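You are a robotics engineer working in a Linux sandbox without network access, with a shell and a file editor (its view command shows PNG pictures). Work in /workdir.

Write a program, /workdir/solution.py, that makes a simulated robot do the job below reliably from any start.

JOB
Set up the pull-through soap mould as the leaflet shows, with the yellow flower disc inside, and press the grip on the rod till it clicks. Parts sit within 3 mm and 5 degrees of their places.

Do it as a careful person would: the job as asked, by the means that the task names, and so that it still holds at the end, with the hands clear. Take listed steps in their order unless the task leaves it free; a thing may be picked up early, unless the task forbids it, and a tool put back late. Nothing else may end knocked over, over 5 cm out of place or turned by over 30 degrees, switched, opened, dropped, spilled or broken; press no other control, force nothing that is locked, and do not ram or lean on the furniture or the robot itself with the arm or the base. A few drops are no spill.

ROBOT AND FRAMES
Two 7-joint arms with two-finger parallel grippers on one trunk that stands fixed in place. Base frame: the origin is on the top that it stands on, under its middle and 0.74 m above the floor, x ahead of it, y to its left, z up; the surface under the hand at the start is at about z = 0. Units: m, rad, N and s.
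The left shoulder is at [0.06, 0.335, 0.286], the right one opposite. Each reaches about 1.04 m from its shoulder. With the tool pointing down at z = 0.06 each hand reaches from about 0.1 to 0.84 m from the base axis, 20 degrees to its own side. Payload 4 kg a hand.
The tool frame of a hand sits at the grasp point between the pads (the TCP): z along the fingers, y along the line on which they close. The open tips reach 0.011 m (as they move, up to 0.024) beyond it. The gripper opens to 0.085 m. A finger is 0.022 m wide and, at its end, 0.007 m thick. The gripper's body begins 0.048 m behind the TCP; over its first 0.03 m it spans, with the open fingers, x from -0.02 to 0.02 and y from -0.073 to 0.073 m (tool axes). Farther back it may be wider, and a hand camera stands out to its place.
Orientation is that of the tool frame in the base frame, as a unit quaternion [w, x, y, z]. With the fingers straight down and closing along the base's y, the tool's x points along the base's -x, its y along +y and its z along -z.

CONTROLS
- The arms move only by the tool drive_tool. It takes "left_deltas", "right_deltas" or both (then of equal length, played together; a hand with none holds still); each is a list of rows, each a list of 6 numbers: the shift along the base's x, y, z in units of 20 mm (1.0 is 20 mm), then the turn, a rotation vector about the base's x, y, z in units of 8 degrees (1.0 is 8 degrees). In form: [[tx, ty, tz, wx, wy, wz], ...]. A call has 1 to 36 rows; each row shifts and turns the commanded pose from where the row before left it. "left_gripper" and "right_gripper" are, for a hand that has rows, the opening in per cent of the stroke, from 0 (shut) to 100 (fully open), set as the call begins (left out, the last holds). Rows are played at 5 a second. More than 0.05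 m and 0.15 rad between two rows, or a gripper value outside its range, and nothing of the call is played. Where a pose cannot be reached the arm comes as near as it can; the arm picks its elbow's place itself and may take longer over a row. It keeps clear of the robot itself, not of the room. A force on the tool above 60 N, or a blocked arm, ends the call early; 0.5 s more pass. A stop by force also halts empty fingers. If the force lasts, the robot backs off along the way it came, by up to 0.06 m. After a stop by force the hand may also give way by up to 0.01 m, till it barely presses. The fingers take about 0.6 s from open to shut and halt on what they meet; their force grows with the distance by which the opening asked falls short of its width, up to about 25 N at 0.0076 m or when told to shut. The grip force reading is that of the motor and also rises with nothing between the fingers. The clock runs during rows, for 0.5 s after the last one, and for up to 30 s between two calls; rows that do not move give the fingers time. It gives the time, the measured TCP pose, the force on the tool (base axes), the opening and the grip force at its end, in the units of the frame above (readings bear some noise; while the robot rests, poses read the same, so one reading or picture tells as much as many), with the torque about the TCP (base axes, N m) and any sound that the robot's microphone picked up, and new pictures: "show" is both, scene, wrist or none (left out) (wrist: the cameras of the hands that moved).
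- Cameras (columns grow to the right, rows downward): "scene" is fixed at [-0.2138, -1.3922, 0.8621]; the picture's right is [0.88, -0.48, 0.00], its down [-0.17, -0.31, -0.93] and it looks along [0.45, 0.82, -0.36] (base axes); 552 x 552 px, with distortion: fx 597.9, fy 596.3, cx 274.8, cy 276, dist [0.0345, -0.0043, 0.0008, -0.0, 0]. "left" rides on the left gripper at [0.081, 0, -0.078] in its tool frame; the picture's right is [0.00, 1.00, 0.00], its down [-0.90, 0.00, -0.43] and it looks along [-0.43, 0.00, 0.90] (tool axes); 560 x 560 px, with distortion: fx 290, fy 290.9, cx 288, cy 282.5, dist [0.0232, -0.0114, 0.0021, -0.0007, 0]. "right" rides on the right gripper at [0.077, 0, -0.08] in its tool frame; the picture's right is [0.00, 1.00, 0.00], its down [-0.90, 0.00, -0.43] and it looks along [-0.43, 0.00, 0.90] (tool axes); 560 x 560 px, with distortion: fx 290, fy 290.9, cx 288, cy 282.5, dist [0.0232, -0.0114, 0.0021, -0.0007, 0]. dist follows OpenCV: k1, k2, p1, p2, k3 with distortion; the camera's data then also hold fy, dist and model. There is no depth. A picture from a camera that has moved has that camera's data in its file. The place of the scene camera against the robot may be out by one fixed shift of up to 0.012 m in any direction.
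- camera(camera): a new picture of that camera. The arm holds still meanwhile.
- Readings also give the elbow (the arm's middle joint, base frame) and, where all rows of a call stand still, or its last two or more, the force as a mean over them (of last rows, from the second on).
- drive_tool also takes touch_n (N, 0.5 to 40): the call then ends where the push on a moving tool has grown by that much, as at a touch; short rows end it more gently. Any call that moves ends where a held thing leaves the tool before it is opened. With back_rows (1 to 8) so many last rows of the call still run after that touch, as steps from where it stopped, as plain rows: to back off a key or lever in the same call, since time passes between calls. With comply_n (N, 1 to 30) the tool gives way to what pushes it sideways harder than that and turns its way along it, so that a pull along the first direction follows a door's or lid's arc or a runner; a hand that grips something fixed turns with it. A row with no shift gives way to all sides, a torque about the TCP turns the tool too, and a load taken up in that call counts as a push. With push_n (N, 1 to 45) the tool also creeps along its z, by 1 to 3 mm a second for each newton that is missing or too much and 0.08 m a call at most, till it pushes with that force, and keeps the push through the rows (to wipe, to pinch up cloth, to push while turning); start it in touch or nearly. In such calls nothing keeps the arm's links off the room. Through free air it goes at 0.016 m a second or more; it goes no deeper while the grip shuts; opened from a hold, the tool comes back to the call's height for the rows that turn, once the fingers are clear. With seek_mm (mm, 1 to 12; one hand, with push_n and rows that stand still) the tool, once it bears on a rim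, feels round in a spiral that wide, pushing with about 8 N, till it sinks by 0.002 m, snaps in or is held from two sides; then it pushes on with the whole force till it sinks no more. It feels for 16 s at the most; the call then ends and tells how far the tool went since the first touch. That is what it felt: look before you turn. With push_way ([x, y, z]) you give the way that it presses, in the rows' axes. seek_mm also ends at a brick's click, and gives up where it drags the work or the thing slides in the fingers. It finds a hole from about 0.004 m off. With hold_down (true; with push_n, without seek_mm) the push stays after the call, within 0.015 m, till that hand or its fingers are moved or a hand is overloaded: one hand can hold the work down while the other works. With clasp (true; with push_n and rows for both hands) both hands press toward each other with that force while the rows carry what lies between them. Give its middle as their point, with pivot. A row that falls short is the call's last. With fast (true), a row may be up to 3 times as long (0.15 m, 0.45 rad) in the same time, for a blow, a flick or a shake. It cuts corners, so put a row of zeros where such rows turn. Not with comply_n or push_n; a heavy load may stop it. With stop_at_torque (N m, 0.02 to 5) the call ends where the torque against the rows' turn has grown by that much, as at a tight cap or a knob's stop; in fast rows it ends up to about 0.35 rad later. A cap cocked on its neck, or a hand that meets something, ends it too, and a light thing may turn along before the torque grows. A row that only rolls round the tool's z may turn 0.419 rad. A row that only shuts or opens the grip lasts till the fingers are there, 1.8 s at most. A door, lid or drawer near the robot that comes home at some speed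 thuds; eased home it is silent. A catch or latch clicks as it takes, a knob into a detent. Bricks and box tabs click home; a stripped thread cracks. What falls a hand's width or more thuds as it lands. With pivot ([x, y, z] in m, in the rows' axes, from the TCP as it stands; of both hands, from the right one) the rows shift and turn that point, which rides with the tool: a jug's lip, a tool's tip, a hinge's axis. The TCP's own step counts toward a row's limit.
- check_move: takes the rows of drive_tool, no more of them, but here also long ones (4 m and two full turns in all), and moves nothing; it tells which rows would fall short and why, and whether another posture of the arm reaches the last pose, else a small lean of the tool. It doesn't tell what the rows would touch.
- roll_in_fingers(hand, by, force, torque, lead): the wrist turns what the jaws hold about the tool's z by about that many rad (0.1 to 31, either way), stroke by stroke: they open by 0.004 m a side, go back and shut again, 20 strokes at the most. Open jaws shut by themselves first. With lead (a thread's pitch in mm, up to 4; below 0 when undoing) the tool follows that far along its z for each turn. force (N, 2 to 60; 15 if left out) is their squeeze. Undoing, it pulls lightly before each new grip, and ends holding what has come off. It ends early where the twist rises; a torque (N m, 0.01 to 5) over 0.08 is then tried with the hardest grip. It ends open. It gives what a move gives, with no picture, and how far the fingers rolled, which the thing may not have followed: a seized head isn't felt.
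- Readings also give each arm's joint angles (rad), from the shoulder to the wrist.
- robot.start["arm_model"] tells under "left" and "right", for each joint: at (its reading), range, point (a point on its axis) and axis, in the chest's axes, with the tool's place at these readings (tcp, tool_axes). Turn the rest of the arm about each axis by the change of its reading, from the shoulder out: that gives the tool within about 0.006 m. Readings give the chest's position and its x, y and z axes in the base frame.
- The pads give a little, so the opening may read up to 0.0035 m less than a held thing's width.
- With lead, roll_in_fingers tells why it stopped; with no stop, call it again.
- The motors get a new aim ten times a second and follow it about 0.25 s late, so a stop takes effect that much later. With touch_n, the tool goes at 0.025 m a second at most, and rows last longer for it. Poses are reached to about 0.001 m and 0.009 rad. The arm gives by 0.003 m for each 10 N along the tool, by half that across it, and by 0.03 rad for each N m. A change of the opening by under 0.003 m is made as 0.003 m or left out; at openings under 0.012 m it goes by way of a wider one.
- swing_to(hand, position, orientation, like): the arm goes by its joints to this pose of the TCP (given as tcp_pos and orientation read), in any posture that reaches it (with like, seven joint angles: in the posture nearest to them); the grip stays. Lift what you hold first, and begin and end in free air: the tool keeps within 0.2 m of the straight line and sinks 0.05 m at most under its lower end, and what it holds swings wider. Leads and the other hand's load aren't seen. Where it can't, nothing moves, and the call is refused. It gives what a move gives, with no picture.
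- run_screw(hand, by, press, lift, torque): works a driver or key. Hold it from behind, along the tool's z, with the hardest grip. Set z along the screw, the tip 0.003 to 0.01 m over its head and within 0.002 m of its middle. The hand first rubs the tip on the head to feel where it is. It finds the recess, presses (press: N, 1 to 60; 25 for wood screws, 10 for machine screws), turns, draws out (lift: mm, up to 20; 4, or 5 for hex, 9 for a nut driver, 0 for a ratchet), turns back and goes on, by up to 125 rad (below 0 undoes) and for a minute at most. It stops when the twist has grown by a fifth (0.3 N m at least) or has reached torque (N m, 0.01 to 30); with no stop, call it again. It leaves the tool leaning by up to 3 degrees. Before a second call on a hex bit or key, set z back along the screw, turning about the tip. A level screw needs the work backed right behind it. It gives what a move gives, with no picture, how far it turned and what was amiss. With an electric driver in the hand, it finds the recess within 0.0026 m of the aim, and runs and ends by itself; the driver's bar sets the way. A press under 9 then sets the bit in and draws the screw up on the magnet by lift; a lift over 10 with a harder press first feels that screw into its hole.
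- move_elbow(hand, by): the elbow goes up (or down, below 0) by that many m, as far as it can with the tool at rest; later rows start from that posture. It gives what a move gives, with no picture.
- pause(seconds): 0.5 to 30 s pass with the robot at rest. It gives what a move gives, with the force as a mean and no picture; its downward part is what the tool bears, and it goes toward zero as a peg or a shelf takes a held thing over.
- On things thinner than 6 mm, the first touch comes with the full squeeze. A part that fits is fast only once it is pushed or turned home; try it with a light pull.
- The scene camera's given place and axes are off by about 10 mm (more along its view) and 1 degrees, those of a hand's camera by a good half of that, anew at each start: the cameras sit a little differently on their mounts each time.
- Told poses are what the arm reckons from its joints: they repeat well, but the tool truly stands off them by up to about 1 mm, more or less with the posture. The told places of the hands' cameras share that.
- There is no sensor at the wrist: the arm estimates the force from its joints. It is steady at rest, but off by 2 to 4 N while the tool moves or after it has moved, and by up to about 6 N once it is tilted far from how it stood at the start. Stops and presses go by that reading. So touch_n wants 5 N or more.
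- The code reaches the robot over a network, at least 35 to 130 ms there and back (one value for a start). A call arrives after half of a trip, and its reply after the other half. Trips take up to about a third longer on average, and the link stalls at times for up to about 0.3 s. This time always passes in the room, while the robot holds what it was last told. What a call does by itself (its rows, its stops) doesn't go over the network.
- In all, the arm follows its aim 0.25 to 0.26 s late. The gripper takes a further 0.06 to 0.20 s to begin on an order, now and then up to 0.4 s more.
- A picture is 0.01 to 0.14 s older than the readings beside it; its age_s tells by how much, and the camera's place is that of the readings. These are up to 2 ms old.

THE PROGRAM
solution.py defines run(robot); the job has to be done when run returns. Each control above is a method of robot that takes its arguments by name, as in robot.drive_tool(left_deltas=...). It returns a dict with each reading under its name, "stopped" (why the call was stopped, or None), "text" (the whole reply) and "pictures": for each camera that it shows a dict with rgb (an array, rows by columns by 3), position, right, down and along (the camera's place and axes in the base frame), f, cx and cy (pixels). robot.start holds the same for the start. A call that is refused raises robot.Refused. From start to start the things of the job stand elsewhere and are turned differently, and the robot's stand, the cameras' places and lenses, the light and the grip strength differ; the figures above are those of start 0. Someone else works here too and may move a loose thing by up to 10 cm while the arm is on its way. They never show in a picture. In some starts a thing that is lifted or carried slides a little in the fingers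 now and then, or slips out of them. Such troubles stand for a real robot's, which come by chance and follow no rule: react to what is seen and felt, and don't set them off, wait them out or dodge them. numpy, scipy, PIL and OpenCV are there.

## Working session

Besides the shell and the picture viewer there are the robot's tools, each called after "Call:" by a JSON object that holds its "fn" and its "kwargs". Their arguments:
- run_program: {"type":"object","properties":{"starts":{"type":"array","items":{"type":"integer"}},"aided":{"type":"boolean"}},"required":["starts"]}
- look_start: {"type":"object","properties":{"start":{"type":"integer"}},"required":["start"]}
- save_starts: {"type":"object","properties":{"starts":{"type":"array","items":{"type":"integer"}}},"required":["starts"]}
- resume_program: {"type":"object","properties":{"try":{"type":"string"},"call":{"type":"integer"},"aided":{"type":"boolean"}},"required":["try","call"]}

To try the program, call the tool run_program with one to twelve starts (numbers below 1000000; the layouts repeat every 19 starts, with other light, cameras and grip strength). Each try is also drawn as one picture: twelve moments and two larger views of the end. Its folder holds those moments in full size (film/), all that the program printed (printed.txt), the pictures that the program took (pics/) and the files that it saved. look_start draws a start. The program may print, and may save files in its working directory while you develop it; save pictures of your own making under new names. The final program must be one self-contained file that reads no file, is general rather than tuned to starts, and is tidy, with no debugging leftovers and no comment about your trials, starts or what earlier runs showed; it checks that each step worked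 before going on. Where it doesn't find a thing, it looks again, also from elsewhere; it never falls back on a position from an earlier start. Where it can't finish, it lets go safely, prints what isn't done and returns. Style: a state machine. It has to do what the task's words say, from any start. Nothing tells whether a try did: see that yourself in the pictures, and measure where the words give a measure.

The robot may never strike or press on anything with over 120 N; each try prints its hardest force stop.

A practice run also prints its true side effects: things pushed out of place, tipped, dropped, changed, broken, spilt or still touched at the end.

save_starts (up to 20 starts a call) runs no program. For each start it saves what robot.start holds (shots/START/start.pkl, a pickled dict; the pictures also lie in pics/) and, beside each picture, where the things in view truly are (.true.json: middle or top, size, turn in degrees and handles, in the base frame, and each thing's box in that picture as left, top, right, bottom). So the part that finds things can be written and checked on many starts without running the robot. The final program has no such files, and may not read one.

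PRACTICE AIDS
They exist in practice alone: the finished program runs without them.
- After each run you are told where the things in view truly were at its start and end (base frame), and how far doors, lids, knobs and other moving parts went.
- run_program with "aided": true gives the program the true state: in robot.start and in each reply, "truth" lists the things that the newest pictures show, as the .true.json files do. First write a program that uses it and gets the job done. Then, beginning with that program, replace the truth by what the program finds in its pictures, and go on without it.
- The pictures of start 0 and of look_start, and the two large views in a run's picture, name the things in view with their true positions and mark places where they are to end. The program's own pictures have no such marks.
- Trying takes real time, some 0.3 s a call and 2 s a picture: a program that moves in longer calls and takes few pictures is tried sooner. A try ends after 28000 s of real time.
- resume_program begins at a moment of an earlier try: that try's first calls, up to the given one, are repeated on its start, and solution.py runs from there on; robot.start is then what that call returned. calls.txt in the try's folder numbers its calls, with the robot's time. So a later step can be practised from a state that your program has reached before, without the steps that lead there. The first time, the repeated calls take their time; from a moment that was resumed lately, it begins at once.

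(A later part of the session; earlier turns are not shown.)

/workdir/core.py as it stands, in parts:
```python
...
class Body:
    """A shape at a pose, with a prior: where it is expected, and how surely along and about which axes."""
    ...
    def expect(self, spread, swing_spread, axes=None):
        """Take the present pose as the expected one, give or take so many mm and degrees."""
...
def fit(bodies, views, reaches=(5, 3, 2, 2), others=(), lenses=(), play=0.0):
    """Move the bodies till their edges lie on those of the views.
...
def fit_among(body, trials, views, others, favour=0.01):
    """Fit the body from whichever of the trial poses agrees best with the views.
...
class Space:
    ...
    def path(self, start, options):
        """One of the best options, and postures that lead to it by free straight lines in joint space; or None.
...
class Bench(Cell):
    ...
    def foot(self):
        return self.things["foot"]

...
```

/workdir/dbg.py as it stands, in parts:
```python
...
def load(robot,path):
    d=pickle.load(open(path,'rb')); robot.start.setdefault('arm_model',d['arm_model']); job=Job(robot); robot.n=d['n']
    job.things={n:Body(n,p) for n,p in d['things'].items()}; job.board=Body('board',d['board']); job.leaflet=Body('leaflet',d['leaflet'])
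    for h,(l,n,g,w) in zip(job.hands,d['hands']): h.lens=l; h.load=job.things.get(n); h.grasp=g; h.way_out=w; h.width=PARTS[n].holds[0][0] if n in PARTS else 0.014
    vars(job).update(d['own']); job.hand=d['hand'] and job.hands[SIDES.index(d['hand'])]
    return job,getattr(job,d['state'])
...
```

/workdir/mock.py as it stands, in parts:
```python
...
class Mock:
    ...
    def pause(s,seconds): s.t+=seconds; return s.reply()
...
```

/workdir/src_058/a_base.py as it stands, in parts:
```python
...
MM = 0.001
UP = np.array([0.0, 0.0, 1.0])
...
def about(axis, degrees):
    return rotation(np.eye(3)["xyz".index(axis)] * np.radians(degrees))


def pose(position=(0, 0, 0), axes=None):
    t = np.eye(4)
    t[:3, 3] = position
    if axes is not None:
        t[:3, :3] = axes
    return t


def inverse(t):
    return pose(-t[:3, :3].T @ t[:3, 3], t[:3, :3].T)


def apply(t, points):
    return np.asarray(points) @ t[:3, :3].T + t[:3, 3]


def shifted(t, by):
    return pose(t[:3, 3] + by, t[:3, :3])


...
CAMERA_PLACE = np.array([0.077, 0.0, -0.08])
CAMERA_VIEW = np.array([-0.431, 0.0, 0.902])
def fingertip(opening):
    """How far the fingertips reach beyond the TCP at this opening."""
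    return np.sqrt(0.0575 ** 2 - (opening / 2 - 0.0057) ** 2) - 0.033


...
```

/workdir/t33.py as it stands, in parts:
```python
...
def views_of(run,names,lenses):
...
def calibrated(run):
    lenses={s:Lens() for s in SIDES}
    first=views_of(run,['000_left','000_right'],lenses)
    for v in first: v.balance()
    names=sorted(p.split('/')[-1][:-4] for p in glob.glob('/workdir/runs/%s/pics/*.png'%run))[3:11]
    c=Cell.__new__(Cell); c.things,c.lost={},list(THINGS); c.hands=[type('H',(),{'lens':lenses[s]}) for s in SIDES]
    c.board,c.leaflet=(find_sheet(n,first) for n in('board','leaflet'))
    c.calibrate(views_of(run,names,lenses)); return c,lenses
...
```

Call:
{"fn": "run_program", "kwargs": {"starts": [166,167,168,169,170,171,173,174,194,210]}}

```text
start 166: the program ran to its end; ended at 750 s after 357 calls; force stops 0; side effects: none; picture: runs/059_start166/film.png
truly, at the start (base frame, m): column mould foot middle [0.323, 0.167, 0.028], turned 71.0 degrees; mould end cap middle [0.378, 0.314, 0.023], turned 135.0 degrees; pull rod middle [0.418, -0.006, 0.032], turned 0.0 degrees; flower pattern disc middle [0.234, 0.344, 0.018], turned -121.0 degrees; mould pipe middle [0.362, 0.44, 0.069], turned -128.0 degrees; guide collar middle [0.199, -0.003, 0.018], turned 7.0 degrees; pouring spout middle [0.273, -0.086, 0.033], turned -79.0 degrees; rod grip middle [0.432, 0.172, 0.022], turned 136.0 degrees; leaflet middle [0.58, 0.17, 0.133], turned -91.0 degrees; column mould kit board middle [0.322, 0.171, 0.018], turned -90.0 degrees; wheel pattern disc middle [0.275, 0.418, 0.018], turned -90.0 degrees; star pattern disc middle [0.276, 0.274, 0.018], turned -90.0 degrees; leaflet middle [0.556, 0.185, 0.773], turned 90.0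 degrees
truly, at the end (base frame, m): column mould foot middle [0.323, 0.167, 0.028], turned 71.0 degrees; mould end cap middle [0.324, 0.167, 0.049], turned 102.0 degrees; pull rod middle [0.324, 0.167, 0.132], turned 116.0 degrees; mould pipe middle [0.324, 0.167, 0.103], turned -177.0 degrees; guide collar middle [0.324, 0.167, 0.159], turned 138.0 degrees; pouring spout middle [0.324, 0.167, 0.177], turned -38.0 degrees; rod grip middle [0.324, 0.167, 0.226], turned 117.0 degrees; wheel pattern disc middle [0.275, 0.418, 0.018], turned -90.0 degrees; star pattern disc middle [0.276, 0.274, 0.018], turned -90.0 degrees
The mould is set up.

start 167: the program ran to its end; ended at 847 s after 432 calls; force stops 0; side effects: none; picture: runs/059_start167/film.png
truly, at the start (base frame, m): column mould foot middle [0.212, 0.136, 0.028], turned -91.0 degrees; mould end cap middle [0.352, 0.267, 0.023], turned -71.0 degrees; pull rod middle [0.364, -0.044, 0.032], turned -1.0 degrees; flower pattern disc middle [0.139, 0.318, 0.016], turned -93.0 degrees; mould pipe middle [0.453, 0.474, 0.025], turned -41.0 degrees; guide collar middle [0.202, -0.02, 0.018], turned 169.0 degrees; pouring spout middle [0.243, -0.12, 0.033], turned 1.0 degrees; rod grip middle [0.315, 0.118, 0.022], turned 95.0 degrees; leaflet middle [0.535, 0.118, 0.133], turned -90.0 degrees; column mould kit board middle [0.272, 0.135, 0.018], turned -91.0 degrees; star pattern disc middle [0.229, 0.239, 0.018], turned -91.0 degrees; wheel pattern disc middle [0.231, 0.383, 0.018], turned -91.0 degrees; leaflet middle [0.506, 0.135, 0.773], turned 90.0 degrees
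truly, at the end (base frame, m): column mould foot middle [0.212, 0.136, 0.028], turned -91.0 degrees; mould end cap middle [0.212, 0.136, 0.049], turned -87.0 degrees; pull rod middle [0.213, 0.137, 0.132], turned 134.0 degrees; mould pipe middle [0.213, 0.136, 0.103], turned -175.0 degrees; guide collar middle [0.213, 0.137, 0.159], turned 93.0 degrees; pouring spout middle [0.213, 0.137, 0.177], turned 127.0 degrees; rod grip middle [0.213, 0.137, 0.226], turned 49.0 degrees; wheel pattern disc middle [0.231, 0.383, 0.018], turned -91.0 degrees; star pattern disc middle [0.229, 0.239, 0.018], turned -91.0 degrees
fetch (spout): the spout is not where it was
The mould is set up.

start 168: the program ran to its end; ended at 827 s after 378 calls; force stops 0; side effects: none; picture: runs/059_start168/film.png
truly, at the start (base frame, m): column mould foot middle [0.301, 0.151, 0.028], turned -20.0 degrees; mould end cap middle [0.403, 0.298, 0.023], turned 96.0 degrees; pull rod middle [0.387, -0.019, 0.032], turned -4.0 degrees; flower pattern disc middle [0.191, 0.297, 0.018], turned 104.0 degrees; mould pipe middle [0.348, 0.418, 0.069], turned -19.0 degrees; guide collar middle [0.256, 0.043, 0.018], turned -94.0 degrees; pouring spout middle [0.197, -0.067, 0.033], turned -152.0 degrees; rod grip middle [0.413, 0.185, 0.022], turned -48.0 degrees; wheel pattern disc middle [0.276, 0.414, 0.018], turned -94.0 degrees; leaflet middle [0.573, 0.159, 0.133], turned -89.0 degrees; column mould kit board middle [0.305, 0.165, 0.018], turned -94.0 degrees; star pattern disc middle [0.266, 0.271, 0.018], turned -94.0 degrees
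truly, at the end (base frame, m): column mould foot middle [0.301, 0.151, 0.028], turned -20.0 degrees; mould end cap middle [0.301, 0.15, 0.049], turned 60.0 degrees; pull rod middle [0.3, 0.151, 0.132], turned 115.0 degrees; mould pipe middle [0.301, 0.151, 0.103], turned -24.0 degrees; guide collar middle [0.301, 0.151, 0.159], turned -114.0 degrees; pouring spout middle [0.301, 0.151, 0.177], turned -68.0 degrees; rod grip middle [0.3, 0.151, 0.226], turned -53.0 degrees; wheel pattern disc middle [0.276, 0.414, 0.018], turned -94.0 degrees; star pattern disc middle [0.266, 0.271, 0.018], turned -94.0 degrees; column mould kit board middle [0.304, 0.165, 0.018], turned -94.0 degrees
fetch (disc): the disc is not where it was
The mould is set up.

start 169: the program ran to its end; ended at 700 s after 357 calls; force stops 0; side effects: none; picture: runs/059_start169/film.png
truly, at the start (base frame, m): column mould foot middle [0.274, 0.083, 0.028], turned -89.0 degrees; mould end cap middle [0.418, 0.169, 0.023], turned -172.0 degrees; pull rod middle [0.43, -0.093, 0.032], turned 1.0 degrees; flower pattern disc middle [0.197, 0.288, 0.016], turned 65.0 degrees; mould pipe middle [0.413, 0.331, 0.069], turned 151.0 degrees; guide collar middle [0.222, -0.105, 0.018], turned 83.0 degrees; pouring spout middle [0.374, -0.237, 0.018], turned 14.0 degrees; rod grip middle [0.439, 0.071, 0.022], turned 159.0 degrees; star pattern disc middle [0.288, 0.186, 0.018], turned -89.0 degrees; column mould kit board middle [0.334, 0.084, 0.018], turned -89.0 degrees; leaflet middle [0.58, 0.085, 0.133], turned -90.0 degrees; wheel pattern disc middle [0.286, 0.33, 0.018], turned -89.0 degrees; leaflet middle [0.556, 0.085, 0.773], turned 90.0 degrees
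truly, at the end (base frame, m): column mould foot middle [0.274, 0.083, 0.028], turned -89.0 degrees; mould end cap middle [0.274, 0.083, 0.049], turned 115.0 degrees; pull rod middle [0.274, 0.083, 0.132], turned 120.0 degrees; mould pipe middle [0.274, 0.083, 0.103], turned 166.0 degrees; guide collar middle [0.274, 0.084, 0.159], turned 175.0 degrees; pouring spout middle [0.275, 0.084, 0.177], turned 151.0 degrees; rod grip middle [0.274, 0.083, 0.226], turned 173.0 degrees; wheel pattern disc middle [0.286, 0.33, 0.018], turned -89.0 degrees; star pattern disc middle [0.288, 0.186, 0.018], turned -89.0 degrees
The mould is set up.

start 170: the program ran to its end; ended at 797 s after 371 calls; force stops 0; side effects: none; picture: runs/059_start170/film.png
truly, at the start (base frame, m): column mould foot middle [0.208, 0.189, 0.026], turned -89.0 degrees; mould end cap middle [0.411, 0.256, 0.023], turned -140.0 degrees; pull rod middle [0.424, 0.007, 0.032], turned 0.0 degrees; flower pattern disc middle [0.276, 0.071, 0.018], turned -16.0 degrees; mould pipe middle [0.366, 0.471, 0.069], turned 38.0 degrees; guide collar middle [0.276, -0.101, 0.018], turned -131.0 degrees; pouring spout middle [0.37, -0.042, 0.033], turned -81.0 degrees; rod grip middle [0.364, 0.148, 0.022], turned 171.0 degrees; wheel pattern disc middle [0.285, 0.432, 0.018], turned -90.0 degrees; leaflet middle [0.578, 0.174, 0.133], turned -89.0 degrees; star pattern disc middle [0.285, 0.288, 0.018], turned -90.0 degrees; column mould kit board middle [0.33, 0.185, 0.018], turned -90.0 degrees
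truly, at the end (base frame, m): column mould foot middle [0.239, 0.19, 0.028], turned -88.0 degrees; mould end cap middle [0.239, 0.19, 0.049], turned -124.0 degrees; pull rod middle [0.239, 0.19, 0.132], turned 153.0 degrees; mould pipe middle [0.239, 0.191, 0.103], turned 41.0 degrees; guide collar middle [0.239, 0.191, 0.159], turned 110.0 degrees; pouring spout middle [0.239, 0.192, 0.177], turned 26.0 degrees; rod grip middle [0.239, 0.19, 0.226], turned 142.0 degrees; wheel pattern disc middle [0.285, 0.432, 0.018], turned -90.0 degrees; star pattern disc middle [0.285, 0.288, 0.018], turned -90.0 degrees; column mould kit board middle [0.33, 0.185, 0.018], turned -90.0 degrees
The mould is set up.

start 171: the program ran to its end; ended at 750 s after 347 calls; force stops 0; side effects: none; picture: runs/059_start171/film.png
truly, at the start (base frame, m): column mould foot middle [0.231, 0.078, 0.028], turned -116.0 degrees; mould end cap middle [0.393, 0.075, 0.023], turned -171.0 degrees; pull rod middle [0.424, -0.093, 0.032], turned 0.0 degrees; flower pattern disc middle [0.428, 0.384, 0.015], turned -42.0 degrees; mould pipe middle [0.202, 0.25, 0.069], turned 102.0 degrees; guide collar middle [0.23, -0.053, 0.018], turned 87.0 degrees; pouring spout middle [0.334, -0.06, 0.033], turned -29.0 degrees; rod grip middle [0.44, 0.14, 0.022], turned 12.0 degrees; wheel pattern disc middle [0.285, 0.332, 0.018], turned -90.0 degrees; star pattern disc middle [0.285, 0.188, 0.018], turned -90.0 degrees; leaflet middle [0.577, 0.046, 0.133], turned -89.0 degrees; column mould kit board middle [0.33, 0.085, 0.018], turned -90.0 degrees; leaflet middle [0.556, 0.085, 0.773], turned 90.0 degrees
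truly, at the end (base frame, m): column mould foot middle [0.231, 0.078, 0.028], turned -116.0 degrees; mould end cap middle [0.231, 0.078, 0.049], turned -168.0 degrees; pull rod middle [0.231, 0.078, 0.132], turned 168.0 degrees; mould pipe middle [0.231, 0.078, 0.103], turned 62.0 degrees; guide collar middle [0.232, 0.078, 0.159], turned -90.0 degrees; pouring spout middle [0.232, 0.078, 0.177], turned 167.0 degrees; rod grip middle [0.231, 0.078, 0.226], turned 0.0 degrees; wheel pattern disc middle [0.285, 0.332, 0.018], turned -90.0 degrees; star pattern disc middle [0.285, 0.188, 0.018], turned -90.0 degrees
The mould is set up.

start 173: the program ran to its end; ended at 1032 s after 452 calls; force stops 0; side effects: none; picture: runs/059_start173/film.png
truly, at the start (base frame, m): column mould foot middle [0.263, 0.176, 0.028], turned -91.0 degrees; mould end cap middle [0.416, 0.171, 0.023], turned 13.0 degrees; pull rod middle [0.415, -0.004, 0.032], turned -1.0 degrees; flower pattern disc middle [0.219, 0.302, 0.018], turned -177.0 degrees; mould pipe middle [0.382, 0.462, 0.069], turned 72.0 degrees; guide collar middle [0.207, -0.05, 0.018], turned 54.0 degrees; pouring spout middle [0.202, 0.072, 0.033], turned 77.0 degrees; rod grip middle [0.43, 0.264, 0.022], turned -163.0 degrees; wheel pattern disc middle [0.28, 0.423, 0.018], turned -91.0 degrees; leaflet middle [0.584, 0.162, 0.133], turned -90.0 degrees; star pattern disc middle [0.279, 0.279, 0.018], turned -91.0 degrees; column mould kit board middle [0.323, 0.175, 0.018], turned -91.0 degrees
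truly, at the end (base frame, m): column mould foot middle [0.263, 0.176, 0.028], turned -91.0 degrees; mould end cap middle [0.263, 0.177, 0.049], turned -58.0 degrees; pull rod middle [0.262, 0.177, 0.132], turned 134.0 degrees; mould pipe middle [0.263, 0.177, 0.103], turned 67.0 degrees; guide collar middle [0.263, 0.178, 0.16], turned -125.0 degrees; pouring spout middle [0.264, 0.179, 0.178], turned 93.0 degrees; rod grip middle [0.262, 0.177, 0.226], turned 154.0 degrees; wheel pattern disc middle [0.28, 0.423, 0.018], turned -91.0 degrees; star pattern disc middle [0.279, 0.279, 0.018], turned -91.0 degrees; column mould kit board middle [0.323, 0.175, 0.018], turned -91.0 degrees
carry (cap): the cap slipped out of the fingers
fetch (spout): the spout slipped out of the fingers
fetch (grip): the grip is not where it was
The mould is set up.

start 174: the program ran to its end; ended at 1675 s after 605 calls; force stops 0; side effects: none; picture: runs/059_start174/film.png
truly, at the start (base frame, m): column mould foot middle [0.269, 0.063, 0.028], turned -91.0 degrees; mould end cap middle [0.357, 0.163, 0.023], turned 174.0 degrees; pull rod middle [0.42, -0.117, 0.032], turned -1.0 degrees; flower pattern disc middle [0.306, -0.053, 0.018], turned 37.0 degrees; mould pipe middle [0.505, 0.412, 0.025], turned -38.0 degrees; guide collar middle [0.353, -0.179, 0.018], turned 44.0 degrees; pouring spout middle [0.203, -0.122, 0.033], turned -174.0 degrees; rod grip middle [0.414, 0.049, 0.022], turned 174.0 degrees; star pattern disc middle [0.285, 0.166, 0.018], turned -91.0 degrees; column mould kit board middle [0.329, 0.063, 0.018], turned -91.0 degrees; leaflet middle [0.58, 0.085, 0.133], turned -90.0 degrees; wheel pattern disc middle [0.288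, 0.31, 0.018], turned -91.0 degrees; leaflet middle [0.556, 0.085, 0.773], turned 90.0 degrees
truly, at the end (base frame, m): column mould foot middle [0.269, 0.063, 0.028], turned -91.0 degrees; mould end cap middle [0.268, 0.064, 0.049], turned 98.0 degrees; pull rod middle [0.297, 0.14, 0.05], turned -179.0 degrees; flower pattern disc middle [0.275, 0.086, 0.078], turned -31.0 degrees; mould pipe middle [0.3, 0.136, 0.061], turned 124.0 degrees; guide collar middle [0.353, -0.179, 0.018], turned 44.0 degrees; pouring spout middle [0.203, -0.122, 0.033], turned -174.0 degrees; rod grip middle [0.414, 0.049, 0.022], turned 174.0 degrees; wheel pattern disc middle [0.288, 0.31, 0.018], turned -91.0 degrees
seat (pipe): the pipe slipped out of the fingers
inspect (pipe): the pipe does not show in the mould
inspect (pipe): the pipe does not show in the mould
inspect (disc): the disc does not show in the mould
inspect (disc): the disc does not show in the mould
inspect (rod): the rod does not show in the mould
inspect (rod): the rod does not show in the mould
search (cap): the pipe does not show on the bench
search (cap): the disc does not show on the bench
search (cap): the rod does not show on the bench
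inspect (rod): the rod does not show in the mould
inspect (rod): the rod does not show in the mould
search (cap): the disc does not show on the bench
fetch (rod): the rod is not where it was
fetch (rod): the rod cannot be taken by either hand
Not done: the rod, disc, pipe, collar, spout, grip.

start 194: the program ran to its end; ended at 822 s after 379 calls; force stops 0; side effects: none; picture: runs/059_start194/film.png
truly, at the start (base frame, m): column mould foot middle [0.22, 0.085, 0.028], turned -90.0 degrees; mould end cap middle [0.347, 0.055, 0.023], turned -169.0 degrees; pull rod middle [0.374, -0.093, 0.032], turned 0.0 degrees; flower pattern disc middle [0.203, 0.262, 0.018], turned -112.0 degrees; mould pipe middle [0.37, 0.347, 0.069], turned -99.0 degrees; guide collar middle [0.292, -0.095, 0.018], turned 144.0 degrees; pouring spout middle [0.112, -0.038, 0.018], turned -63.0 degrees; rod grip middle [0.349, 0.132, 0.022], turned 49.0 degrees; leaflet middle [0.524, 0.081, 0.133], turned -89.0 degrees; column mould kit board middle [0.28, 0.085, 0.018], turned -90.0 degrees; star pattern disc middle [0.235, 0.188, 0.018], turned -90.0 degrees; wheel pattern disc middle [0.235, 0.332, 0.018], turned -90.0 degrees
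truly, at the end (base frame, m): column mould foot middle [0.22, 0.085, 0.028], turned -90.0 degrees; mould end cap middle [0.22, 0.086, 0.049], turned -169.0 degrees; pull rod middle [0.22, 0.086, 0.132], turned 165.0 degrees; mould pipe middle [0.22, 0.086, 0.103], turned -84.0 degrees; guide collar middle [0.221, 0.086, 0.159], turned 83.0 degrees; pouring spout middle [0.221, 0.086, 0.177], turned 118.0 degrees; rod grip middle [0.22, 0.087, 0.226], turned -83.0 degrees; wheel pattern disc middle [0.235, 0.332, 0.018], turned -90.0 degrees; star pattern disc middle [0.235, 0.188, 0.018], turned -90.0 degrees
set_aside (spout): the spout slipped out of the fingers
The mould is set up.

start 210: the program ran to its end; ended at 1008 s after 443 calls; force stops 0; side effects: none; picture: runs/059_start210/film.png
truly, at the start (base frame, m): column mould foot middle [0.17, -0.073, 0.027], turned 91.0 degrees; mould end cap middle [0.357, 0.213, 0.023], turned 165.0 degrees; pull rod middle [0.38, -0.039, 0.032], turned 1.0 degrees; flower pattern disc middle [0.282, 0.321, 0.018], turned 2.0 degrees; mould pipe middle [0.382, 0.419, 0.069], turned 94.0 degrees; guide collar middle [0.21, 0.027, 0.018], turned -94.0 degrees; pouring spout middle [0.302, -0.174, 0.019], turned 50.0 degrees; rod grip middle [0.361, 0.118, 0.022], turned -176.0 degrees; leaflet middle [0.53, 0.135, 0.133], turned -90.0 degrees; column mould kit board middle [0.282, 0.137, 0.018], turned -89.0 degrees; star pattern disc middle [0.235, 0.239, 0.018], turned -89.0 degrees; leaflet middle [0.506, 0.135, 0.773], turned 90.0 degrees; leaflet middle [0.506, -0.293, 0.773], turned 90.0 degrees; wheel pattern disc middle [0.232, 0.383, 0.018], turned -89.0 degrees
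truly, at the end (base frame, m): column mould foot middle [0.193, -0.006, 0.028], turned 92.0 degrees; mould end cap middle [0.193, -0.006, 0.049], turned -179.0 degrees; pull rod middle [0.193, -0.006, 0.132], turned 151.0 degrees; mould pipe middle [0.193, -0.006, 0.103], turned 34.0 degrees; guide collar middle [0.193, -0.005, 0.159], turned 178.0 degrees; pouring spout middle [0.192, -0.006, 0.177], turned 62.0 degrees; rod grip middle [0.193, -0.006, 0.226], turned -70.0 degrees; wheel pattern disc middle [0.232, 0.383, 0.018], turned -89.0 degrees; star pattern disc middle [0.235, 0.239, 0.018], turned -89.0 degrees
The mould is set up.
```

```bash
cd /workdir && cmp solution.py final_058.py && echo "same file" && grep -nE "open\(|pickle|truth|imwrite|TODO|debug|\bstart [0-9]|layout|\bruns? [0-9]" solution.py; grep -n "print(" solution.py; python3 - <<'EOF'
import ast,re
src=open('/workdir/solution.py').read(); t=ast.parse(src)
names=[n.name for n in ast.walk(t) if isinstance(n,(ast.FunctionDef,ast.ClassDef))]+[x.id for n in t.body if isinstance(n,ast.Assign) for y in n.targets for x in ast.walk(y) if isinstance(x,ast.Name)]
print('unused:',[n for n in names if len(re.findall(r'\b%s\b'%n,src))<2], len(src.split('\n')),'lines')
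EOF
```

```text
same file
1890:                print(f"{state.__name__} ({self.name}): {trouble}")
2136:        print("Not done: the grip has not clicked." if self.unlatched else "The mould is set up.")
2148:        print("Not done: the " + ", ".join(name for name in PARTS if name not in done) + ".")
unused: [] 2153 lines
```

```bash
cd /workdir/runs/059_start174 && ls pics | grep png | tr '\n' ' ' | sed 's/\.png//g' | cut -c1-1100; echo; sed -n '165,235p' calls.txt | awk '{printf "%s:%s:%s ", $1,$2,substr($4,1,2)}'
```

```text
000_left 000_right 000_scene 006_left 009_left 012_left 014_left 018_right 021_right 024_right 026_right 030_left 033_left 037_left 046_right 048_right 050_right 059_left 061_left 062_right 092_right 095_right 098_right 101_right 103_right 114_left 116_left 117_right 131_right 134_right 139_right 141_right 143_right 151_left 156_left 157_right 174_right 177_right 181_right 183_right 185_right 196_left 200_left 201_right 211_left 214_left 215_right 235_right 239_right 246_right 250_right 278_right 281_right 288_right 290_right 296_right 299_right 305_right 308_right 314_right 318_right 325_right 328_right 330_right 332_right 335_right 340_left 342_left 344_left 348_right 350_right 352_right 355_left 357_left 360_left 364_right 366_right 369_right 375_left 377_left 379_left 390_right 392_right 394_right 398_left 400_left 403_left 406_right 408_right 411_right 414_left 417_left 419_left 424_right 426_right 428_right 437_left 439_left 441_left 452_right 454_right 456_right 461_left 463_left 465_left 469_right 471_right 474_right 478_left 482_left 486_left 490_right 492_right 494_right 49

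165:379.9:sw 166:390.9:sw 167:392.8:sw 168:392.8:ca 169:392.9:ca 170:396.9:dr 171:397.6:dr 172:398.4:dr 173:399.1:dr 174:405.8:dr 175:409.5:sw 176:412.6:sw 177:415.6:sw 178:415.7:ca 179:419.3:sw 180:419.4:ca 181:419.5:ca 182:421.4:dr 183:422.2:dr 184:422.9:dr 185:423.7:dr 186:425.3:dr 187:426.1:dr 188:428.0:dr 189:428.8:dr 190:433.9:dr 191:434.7:dr 192:437.8:sw 193:440.7:sw 194:443.6:sw 195:446.6:sw 196:447.8:sw 197:448.8:dr 198:450.1:dr 199:454.5:sw 200:454.6:ca 201:457.5:sw 202:460.3:sw 203:463.1:sw 204:463.2:ca 205:465.5:dr 206:466.2:dr 207:467.2:dr 208:468.2:dr 209:469.8:sw 210:469.9:ca 211:472.8:sw 212:475.8:sw 213:478.6:sw 214:478.6:ca 215:481.6:dr 216:485.8:sw 217:489.5:sw 218:493.2:sw 219:496.6:dr 220:497.4:dr 221:498.7:dr 222:499.5:dr 223:500.2:dr 224:501.6:dr 225:502.4:dr 226:503.1:dr 227:503.9:dr 228:504.6:dr 229:505.9:dr 230:506.6:dr 231:507.4:dr 232:508.2:dr 233:510.0:dr 234:511.1:dr 235:511.8:dr 
```

```bash
cd /workdir/runs/059_start174 && python3 -c "
import cv2,numpy as np
N='196_left 200_left 211_left 214_left 215_right 235_right 239_right 246_right'.split()
ims=[cv2.putText(cv2.resize(cv2.imread('pics/%s.png'%n),(380,380)),n,(5,18),0,0.6,(0,0,255),2) for n in N]
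cv2.imwrite('/tmp/v.png',np.vstack([np.hstack(ims[i:i+4]) for i in range(0,8,4)]))"
```

```text
(no output)
```

View /tmp/v.png

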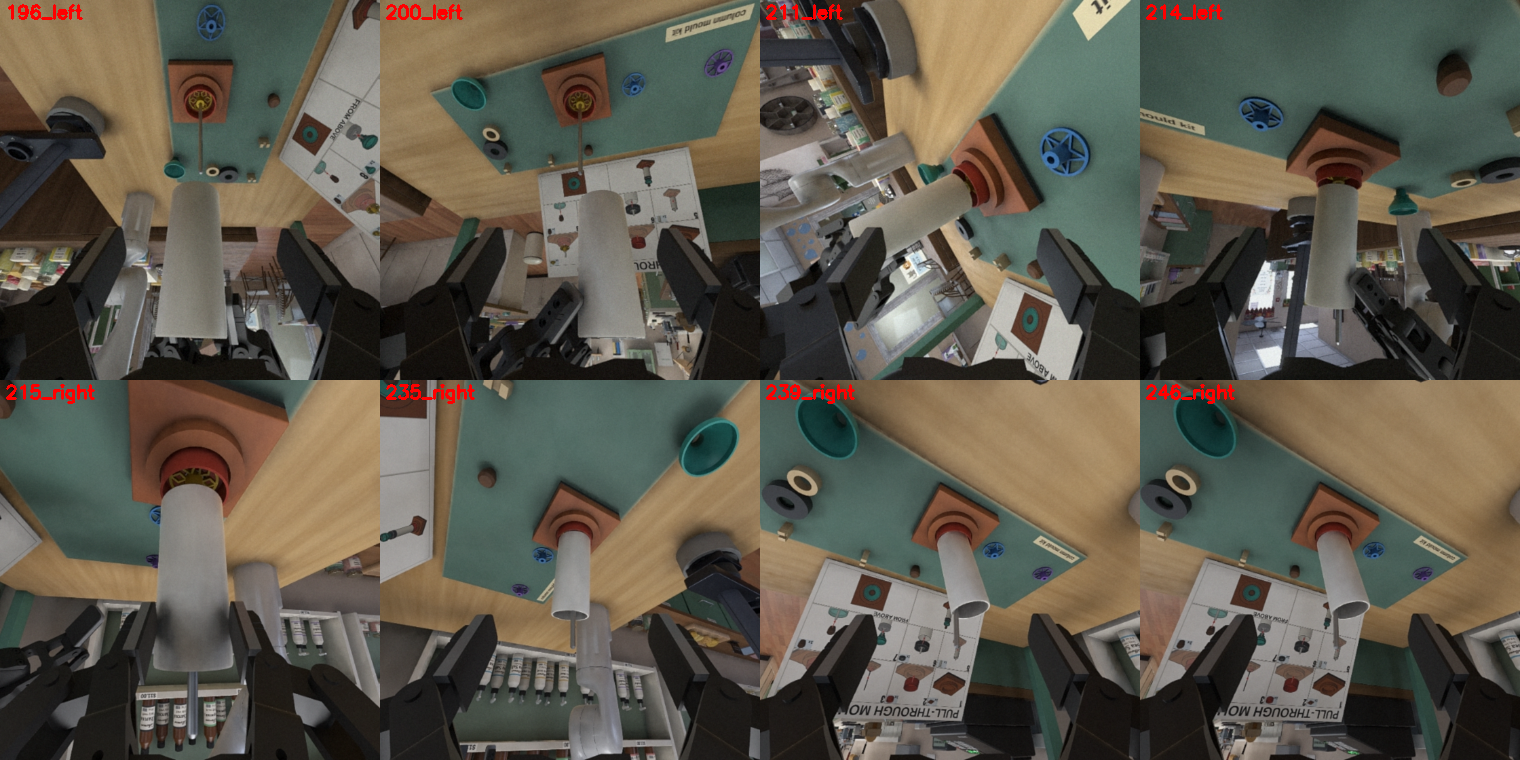

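```bash
cd /workdir && cat > dev_probe2.py <<'EOF'
import numpy as np
def run(robot):
    def show(o,tag):
        print(tag,o['stopped'],'open',o['right_opening'],'tcp',o['right_tcp_pos'],'F',o['right_force'],o.get('heard'))
    def truth():
        o=robot.camera(camera='left')
        print('  ',[(t['name'][-4:],np.round(t['centre'],3).tolist(),t['tilt']) for t in o['truth'] if t['name'] in('mould pipe','pull rod')])
    show(robot.start,'start'); print(robot.start['text'][:300].replace('\n',' | ')); truth()
    show(robot.pause(seconds=2),'pause'); truth()
EOF
cp dev_probe2.py solution.py
```

```text
(no output)
```

Call:
{"fn": "resume_program", "kwargs": {"try": "059_start174", "call": 186, "aided": true}}

```text
start 174: the program ran to its end; ended at 428 s after 3 calls; force stops 0; side effects: none; picture: runs/060_start174/film.png
truly, at the start (base frame, m): column mould foot middle [0.269, 0.063, 0.028], turned -91.0 degrees; mould end cap middle [0.357, 0.163, 0.023], turned 174.0 degrees; pull rod middle [0.42, -0.117, 0.032], turned -1.0 degrees; flower pattern disc middle [0.306, -0.053, 0.018], turned 37.0 degrees; mould pipe middle [0.505, 0.412, 0.025], turned -38.0 degrees; guide collar middle [0.353, -0.179, 0.018], turned 44.0 degrees; pouring spout middle [0.203, -0.122, 0.033], turned -174.0 degrees; rod grip middle [0.414, 0.049, 0.022], turned 174.0 degrees; star pattern disc middle [0.285, 0.166, 0.018], turned -91.0 degrees; column mould kit board middle [0.329, 0.063, 0.018], turned -91.0 degrees; leaflet middle [0.58, 0.085, 0.133], turned -90.0 degrees; wheel pattern disc middle [0.288, 0.31, 0.018], turned -91.0 degrees; leaflet middle [0.556, 0.085, 0.773], turned 90.0 degrees
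truly, at the end (base frame, m): column mould foot middle [0.269, 0.063, 0.028], turned -91.0 degrees; mould end cap middle [0.269, 0.064, 0.049], turned 98.0 degrees; pull rod middle [0.275, 0.105, 0.125], turned 151.0 degrees; flower pattern disc middle [0.27, 0.072, 0.059], turned 3.0 degrees; mould pipe middle [0.272, 0.083, 0.113], turned -151.0 degrees; guide collar middle [0.353, -0.179, 0.018], turned 44.0 degrees; pouring spout middle [0.203, -0.122, 0.033], turned -174.0 degrees; rod grip middle [0.414, 0.049, 0.022], turned 174.0 degrees; column mould kit board middle [0.329, 0.063, 0.018], turned -91.0 degrees; star pattern disc middle [0.285, 0.166, 0.018], turned -91.0 degrees; leaflet middle [0.58, 0.085, 0.133], turned -90.0 degrees; wheel pattern disc middle [0.288, 0.31, 0.018], turned -91.0 degrees
start stopped in row 6 (right hand): the held thing left the tool; the commanded pose is now the measured one open 0.0356 tcp [0.2769, 0.0315, 0.1508] F [-0.1, 0.3, 0.9] None
t: 425.7 | left_tcp_pos: [0.3765, 0.1263, 0.1521] | left_orientation: [0.097, 0.893, 0.242, -0.366] | left_force: [-0.7, 0.5, -1.7] | left_torque: [-0.27, 0.1, 0.24] | left_opening: 0.0853 | left_gripper_force: 0.0 | left_joint angles: [0.171, 0.756, -0.024, 1.587, 2.676, -1.449, 2.634] | left_elbow: [0.345, 0.2861
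   [(' rod', [0.275, 0.105, 0.125], 27), ('pipe', [0.272, 0.083, 0.113], 158)]
pause None open 0.0 tcp [0.277, 0.0313, 0.1511] F [-0.1, 0.6, 0.4] None
   [(' rod', [0.275, 0.105, 0.125], 27), ('pipe', [0.272, 0.083, 0.113], 158)]
```

```bash
cd /workdir && cp final_058.py solution.py
```

```text
(no output)
```

```bash
cd /workdir && export OMP_NUM_THREADS=1 OPENBLAS_NUM_THREADS=1 && cat > t47.py <<'EOF'
from t33 import *
import os
run='059_start174'
if not os.path.exists('/tmp/c174.pkl'):
    c,lenses=calibrated(run); pickle.dump((lenses,{n:b.pose for n,b in c.things.items()},c.board.pose,c.leaflet.pose),open('/tmp/c174.pkl','wb'))
lenses,poses=pickle.load(open('/tmp/c174.pkl','rb'))[:2]; foot=Body('foot',poses['foot']); print('foot',foot.place,'tip',fingertip(0.05),list(poses))
def tool(n):
    p=json.load(open('/workdir/runs/%s/pics/%s.json'%(run,n))); ax=np.stack([p[k] for k in('right','down','along')],axis=1)
    return pose(p['position'],ax)@inverse(pose(CAMERA_PLACE+[-0.002,0,-0.001],np.stack([[0,1,0],np.cross(CAMERA_VIEW,[0,1,0]),CAMERA_VIEW],axis=1)))
def rel(t,b):
    o,a=apply(inverse(t),b.place),t[:3,:3].T@b.axis; s=-o[0]/a[0]; h=-(o@a)
    return 'axis crosses x=0 at z %.1f, pipe height %.0f; nearest to tcp %s at height %.0f'%(1000*(o+s*a)[2],1000*s,(1000*(o+h*a)).round(1),1000*h)
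b=Body('pipe',pose((0.505,0.412,0.025),about('z',-38)@about('y',90))@pose(-UP*0.06))
for n in ('181_right','183_right','185_right'):
    v=views_of(run,[n],lenses); fit([b.expect((5,5,0.3),(0.3,0.3,3))],v,(9,5,3,2,2),play=MM); print(n,b.support,b.middle,tool(n)[:3,3],rel(tool(n),b))
for names,z in ((['196_left','200_left','201_right'],0.271),(['211_left','214_left','215_right'],0.066)):
    views=views_of(run,names,lenses); b=Body('pipe',foot.pose@pose(UP*z)); b.expect((5,5,10),(5,5,5))
    fit_among(b,[shifted(b.pose,[x,y,-z]) for z in np.arange(0,0.05 if z>0.1 else 0.001,0.008) for x in (0,-.01,.01) for y in (0,-.01,.01,.02)],views,[])
    t=tool(names[-1]); print(names,b.place,b.tilt,b.support,'tcp',t[:3,3],'z',t[:3,2],rel(t,b))
ims=[cv2.imread('/workdir/runs/%s/pics/%s.png'%(run,n)) for n in ('185_right','200_left','214_left')]
cv2.imwrite('/tmp/v.png',np.hstack([cv2.resize(i,(500,500)) for i in ims]))
EOF
python3 t47.py; grep -n -A8 "^def fingertip" src/a_base.py
```

```text
foot [0.2686 0.0638 0.0095] tip 0.021164194815394423 ['foot', 'cap', 'spout', 'disc', 'star', 'wheel', 'collar', 'grip', 'rod']
181_right 0.025746891174805428 [0.5046 0.412  0.025 ] [0.4799 0.3815 0.1028] axis crosses x=0 at z 36.3, pipe height -13521; nearest to tcp [-27.6  -0.3  82.7] at height 59
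183_right 0.020548716683929186 [0.5044 0.4123 0.025 ] [0.4801 0.3789 0.0648] axis crosses x=0 at z 56.9, pipe height -4; nearest to tcp [ 0.5 -0.3 57.3] at height 61
185_right 0.01619322325813646 [0.5035 0.4114 0.025 ] [0.479  0.3793 0.0379] axis crosses x=0 at z 30.5, pipe height -4859; nearest to tcp [19.6 -0.1 37.6] at height 61
['196_left', '200_left', '201_right'] [0.263  0.0885 0.2796] 0.16637823049902364 0.2995067714259656 tcp [0.27   0.0569 0.3816] z [-0.1735  0.687  -0.7053] axis crosses x=0 at z 45.9, pipe height 70; nearest to tcp [-22.9  -0.9  23.2] at height 102
['211_left', '214_left', '215_right'] [0.2713 0.0671 0.0734] 4.093659759255511 0.4853271584905193 tcp [0.2754 0.0403 0.1776] z [-0.159   0.6468 -0.7455] axis crosses x=0 at z 47.6, pipe height 69; nearest to tcp [-23.8  -1.   24.5] at height 102
101:def fingertip(opening):
102-    """How far the fingertips reach beyond the TCP at this opening."""
103-    return np.sqrt(0.0575 ** 2 - (opening / 2 - 0.0057) ** 2) - 0.033
104-
105-
106-def hand_boxes(opening):
107-    """The hand as boxes (pose in the tool frame, half sizes); the two pads come first."""
108-    def box(centre, half):
109-        return pose(centre), np.array(half)
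```

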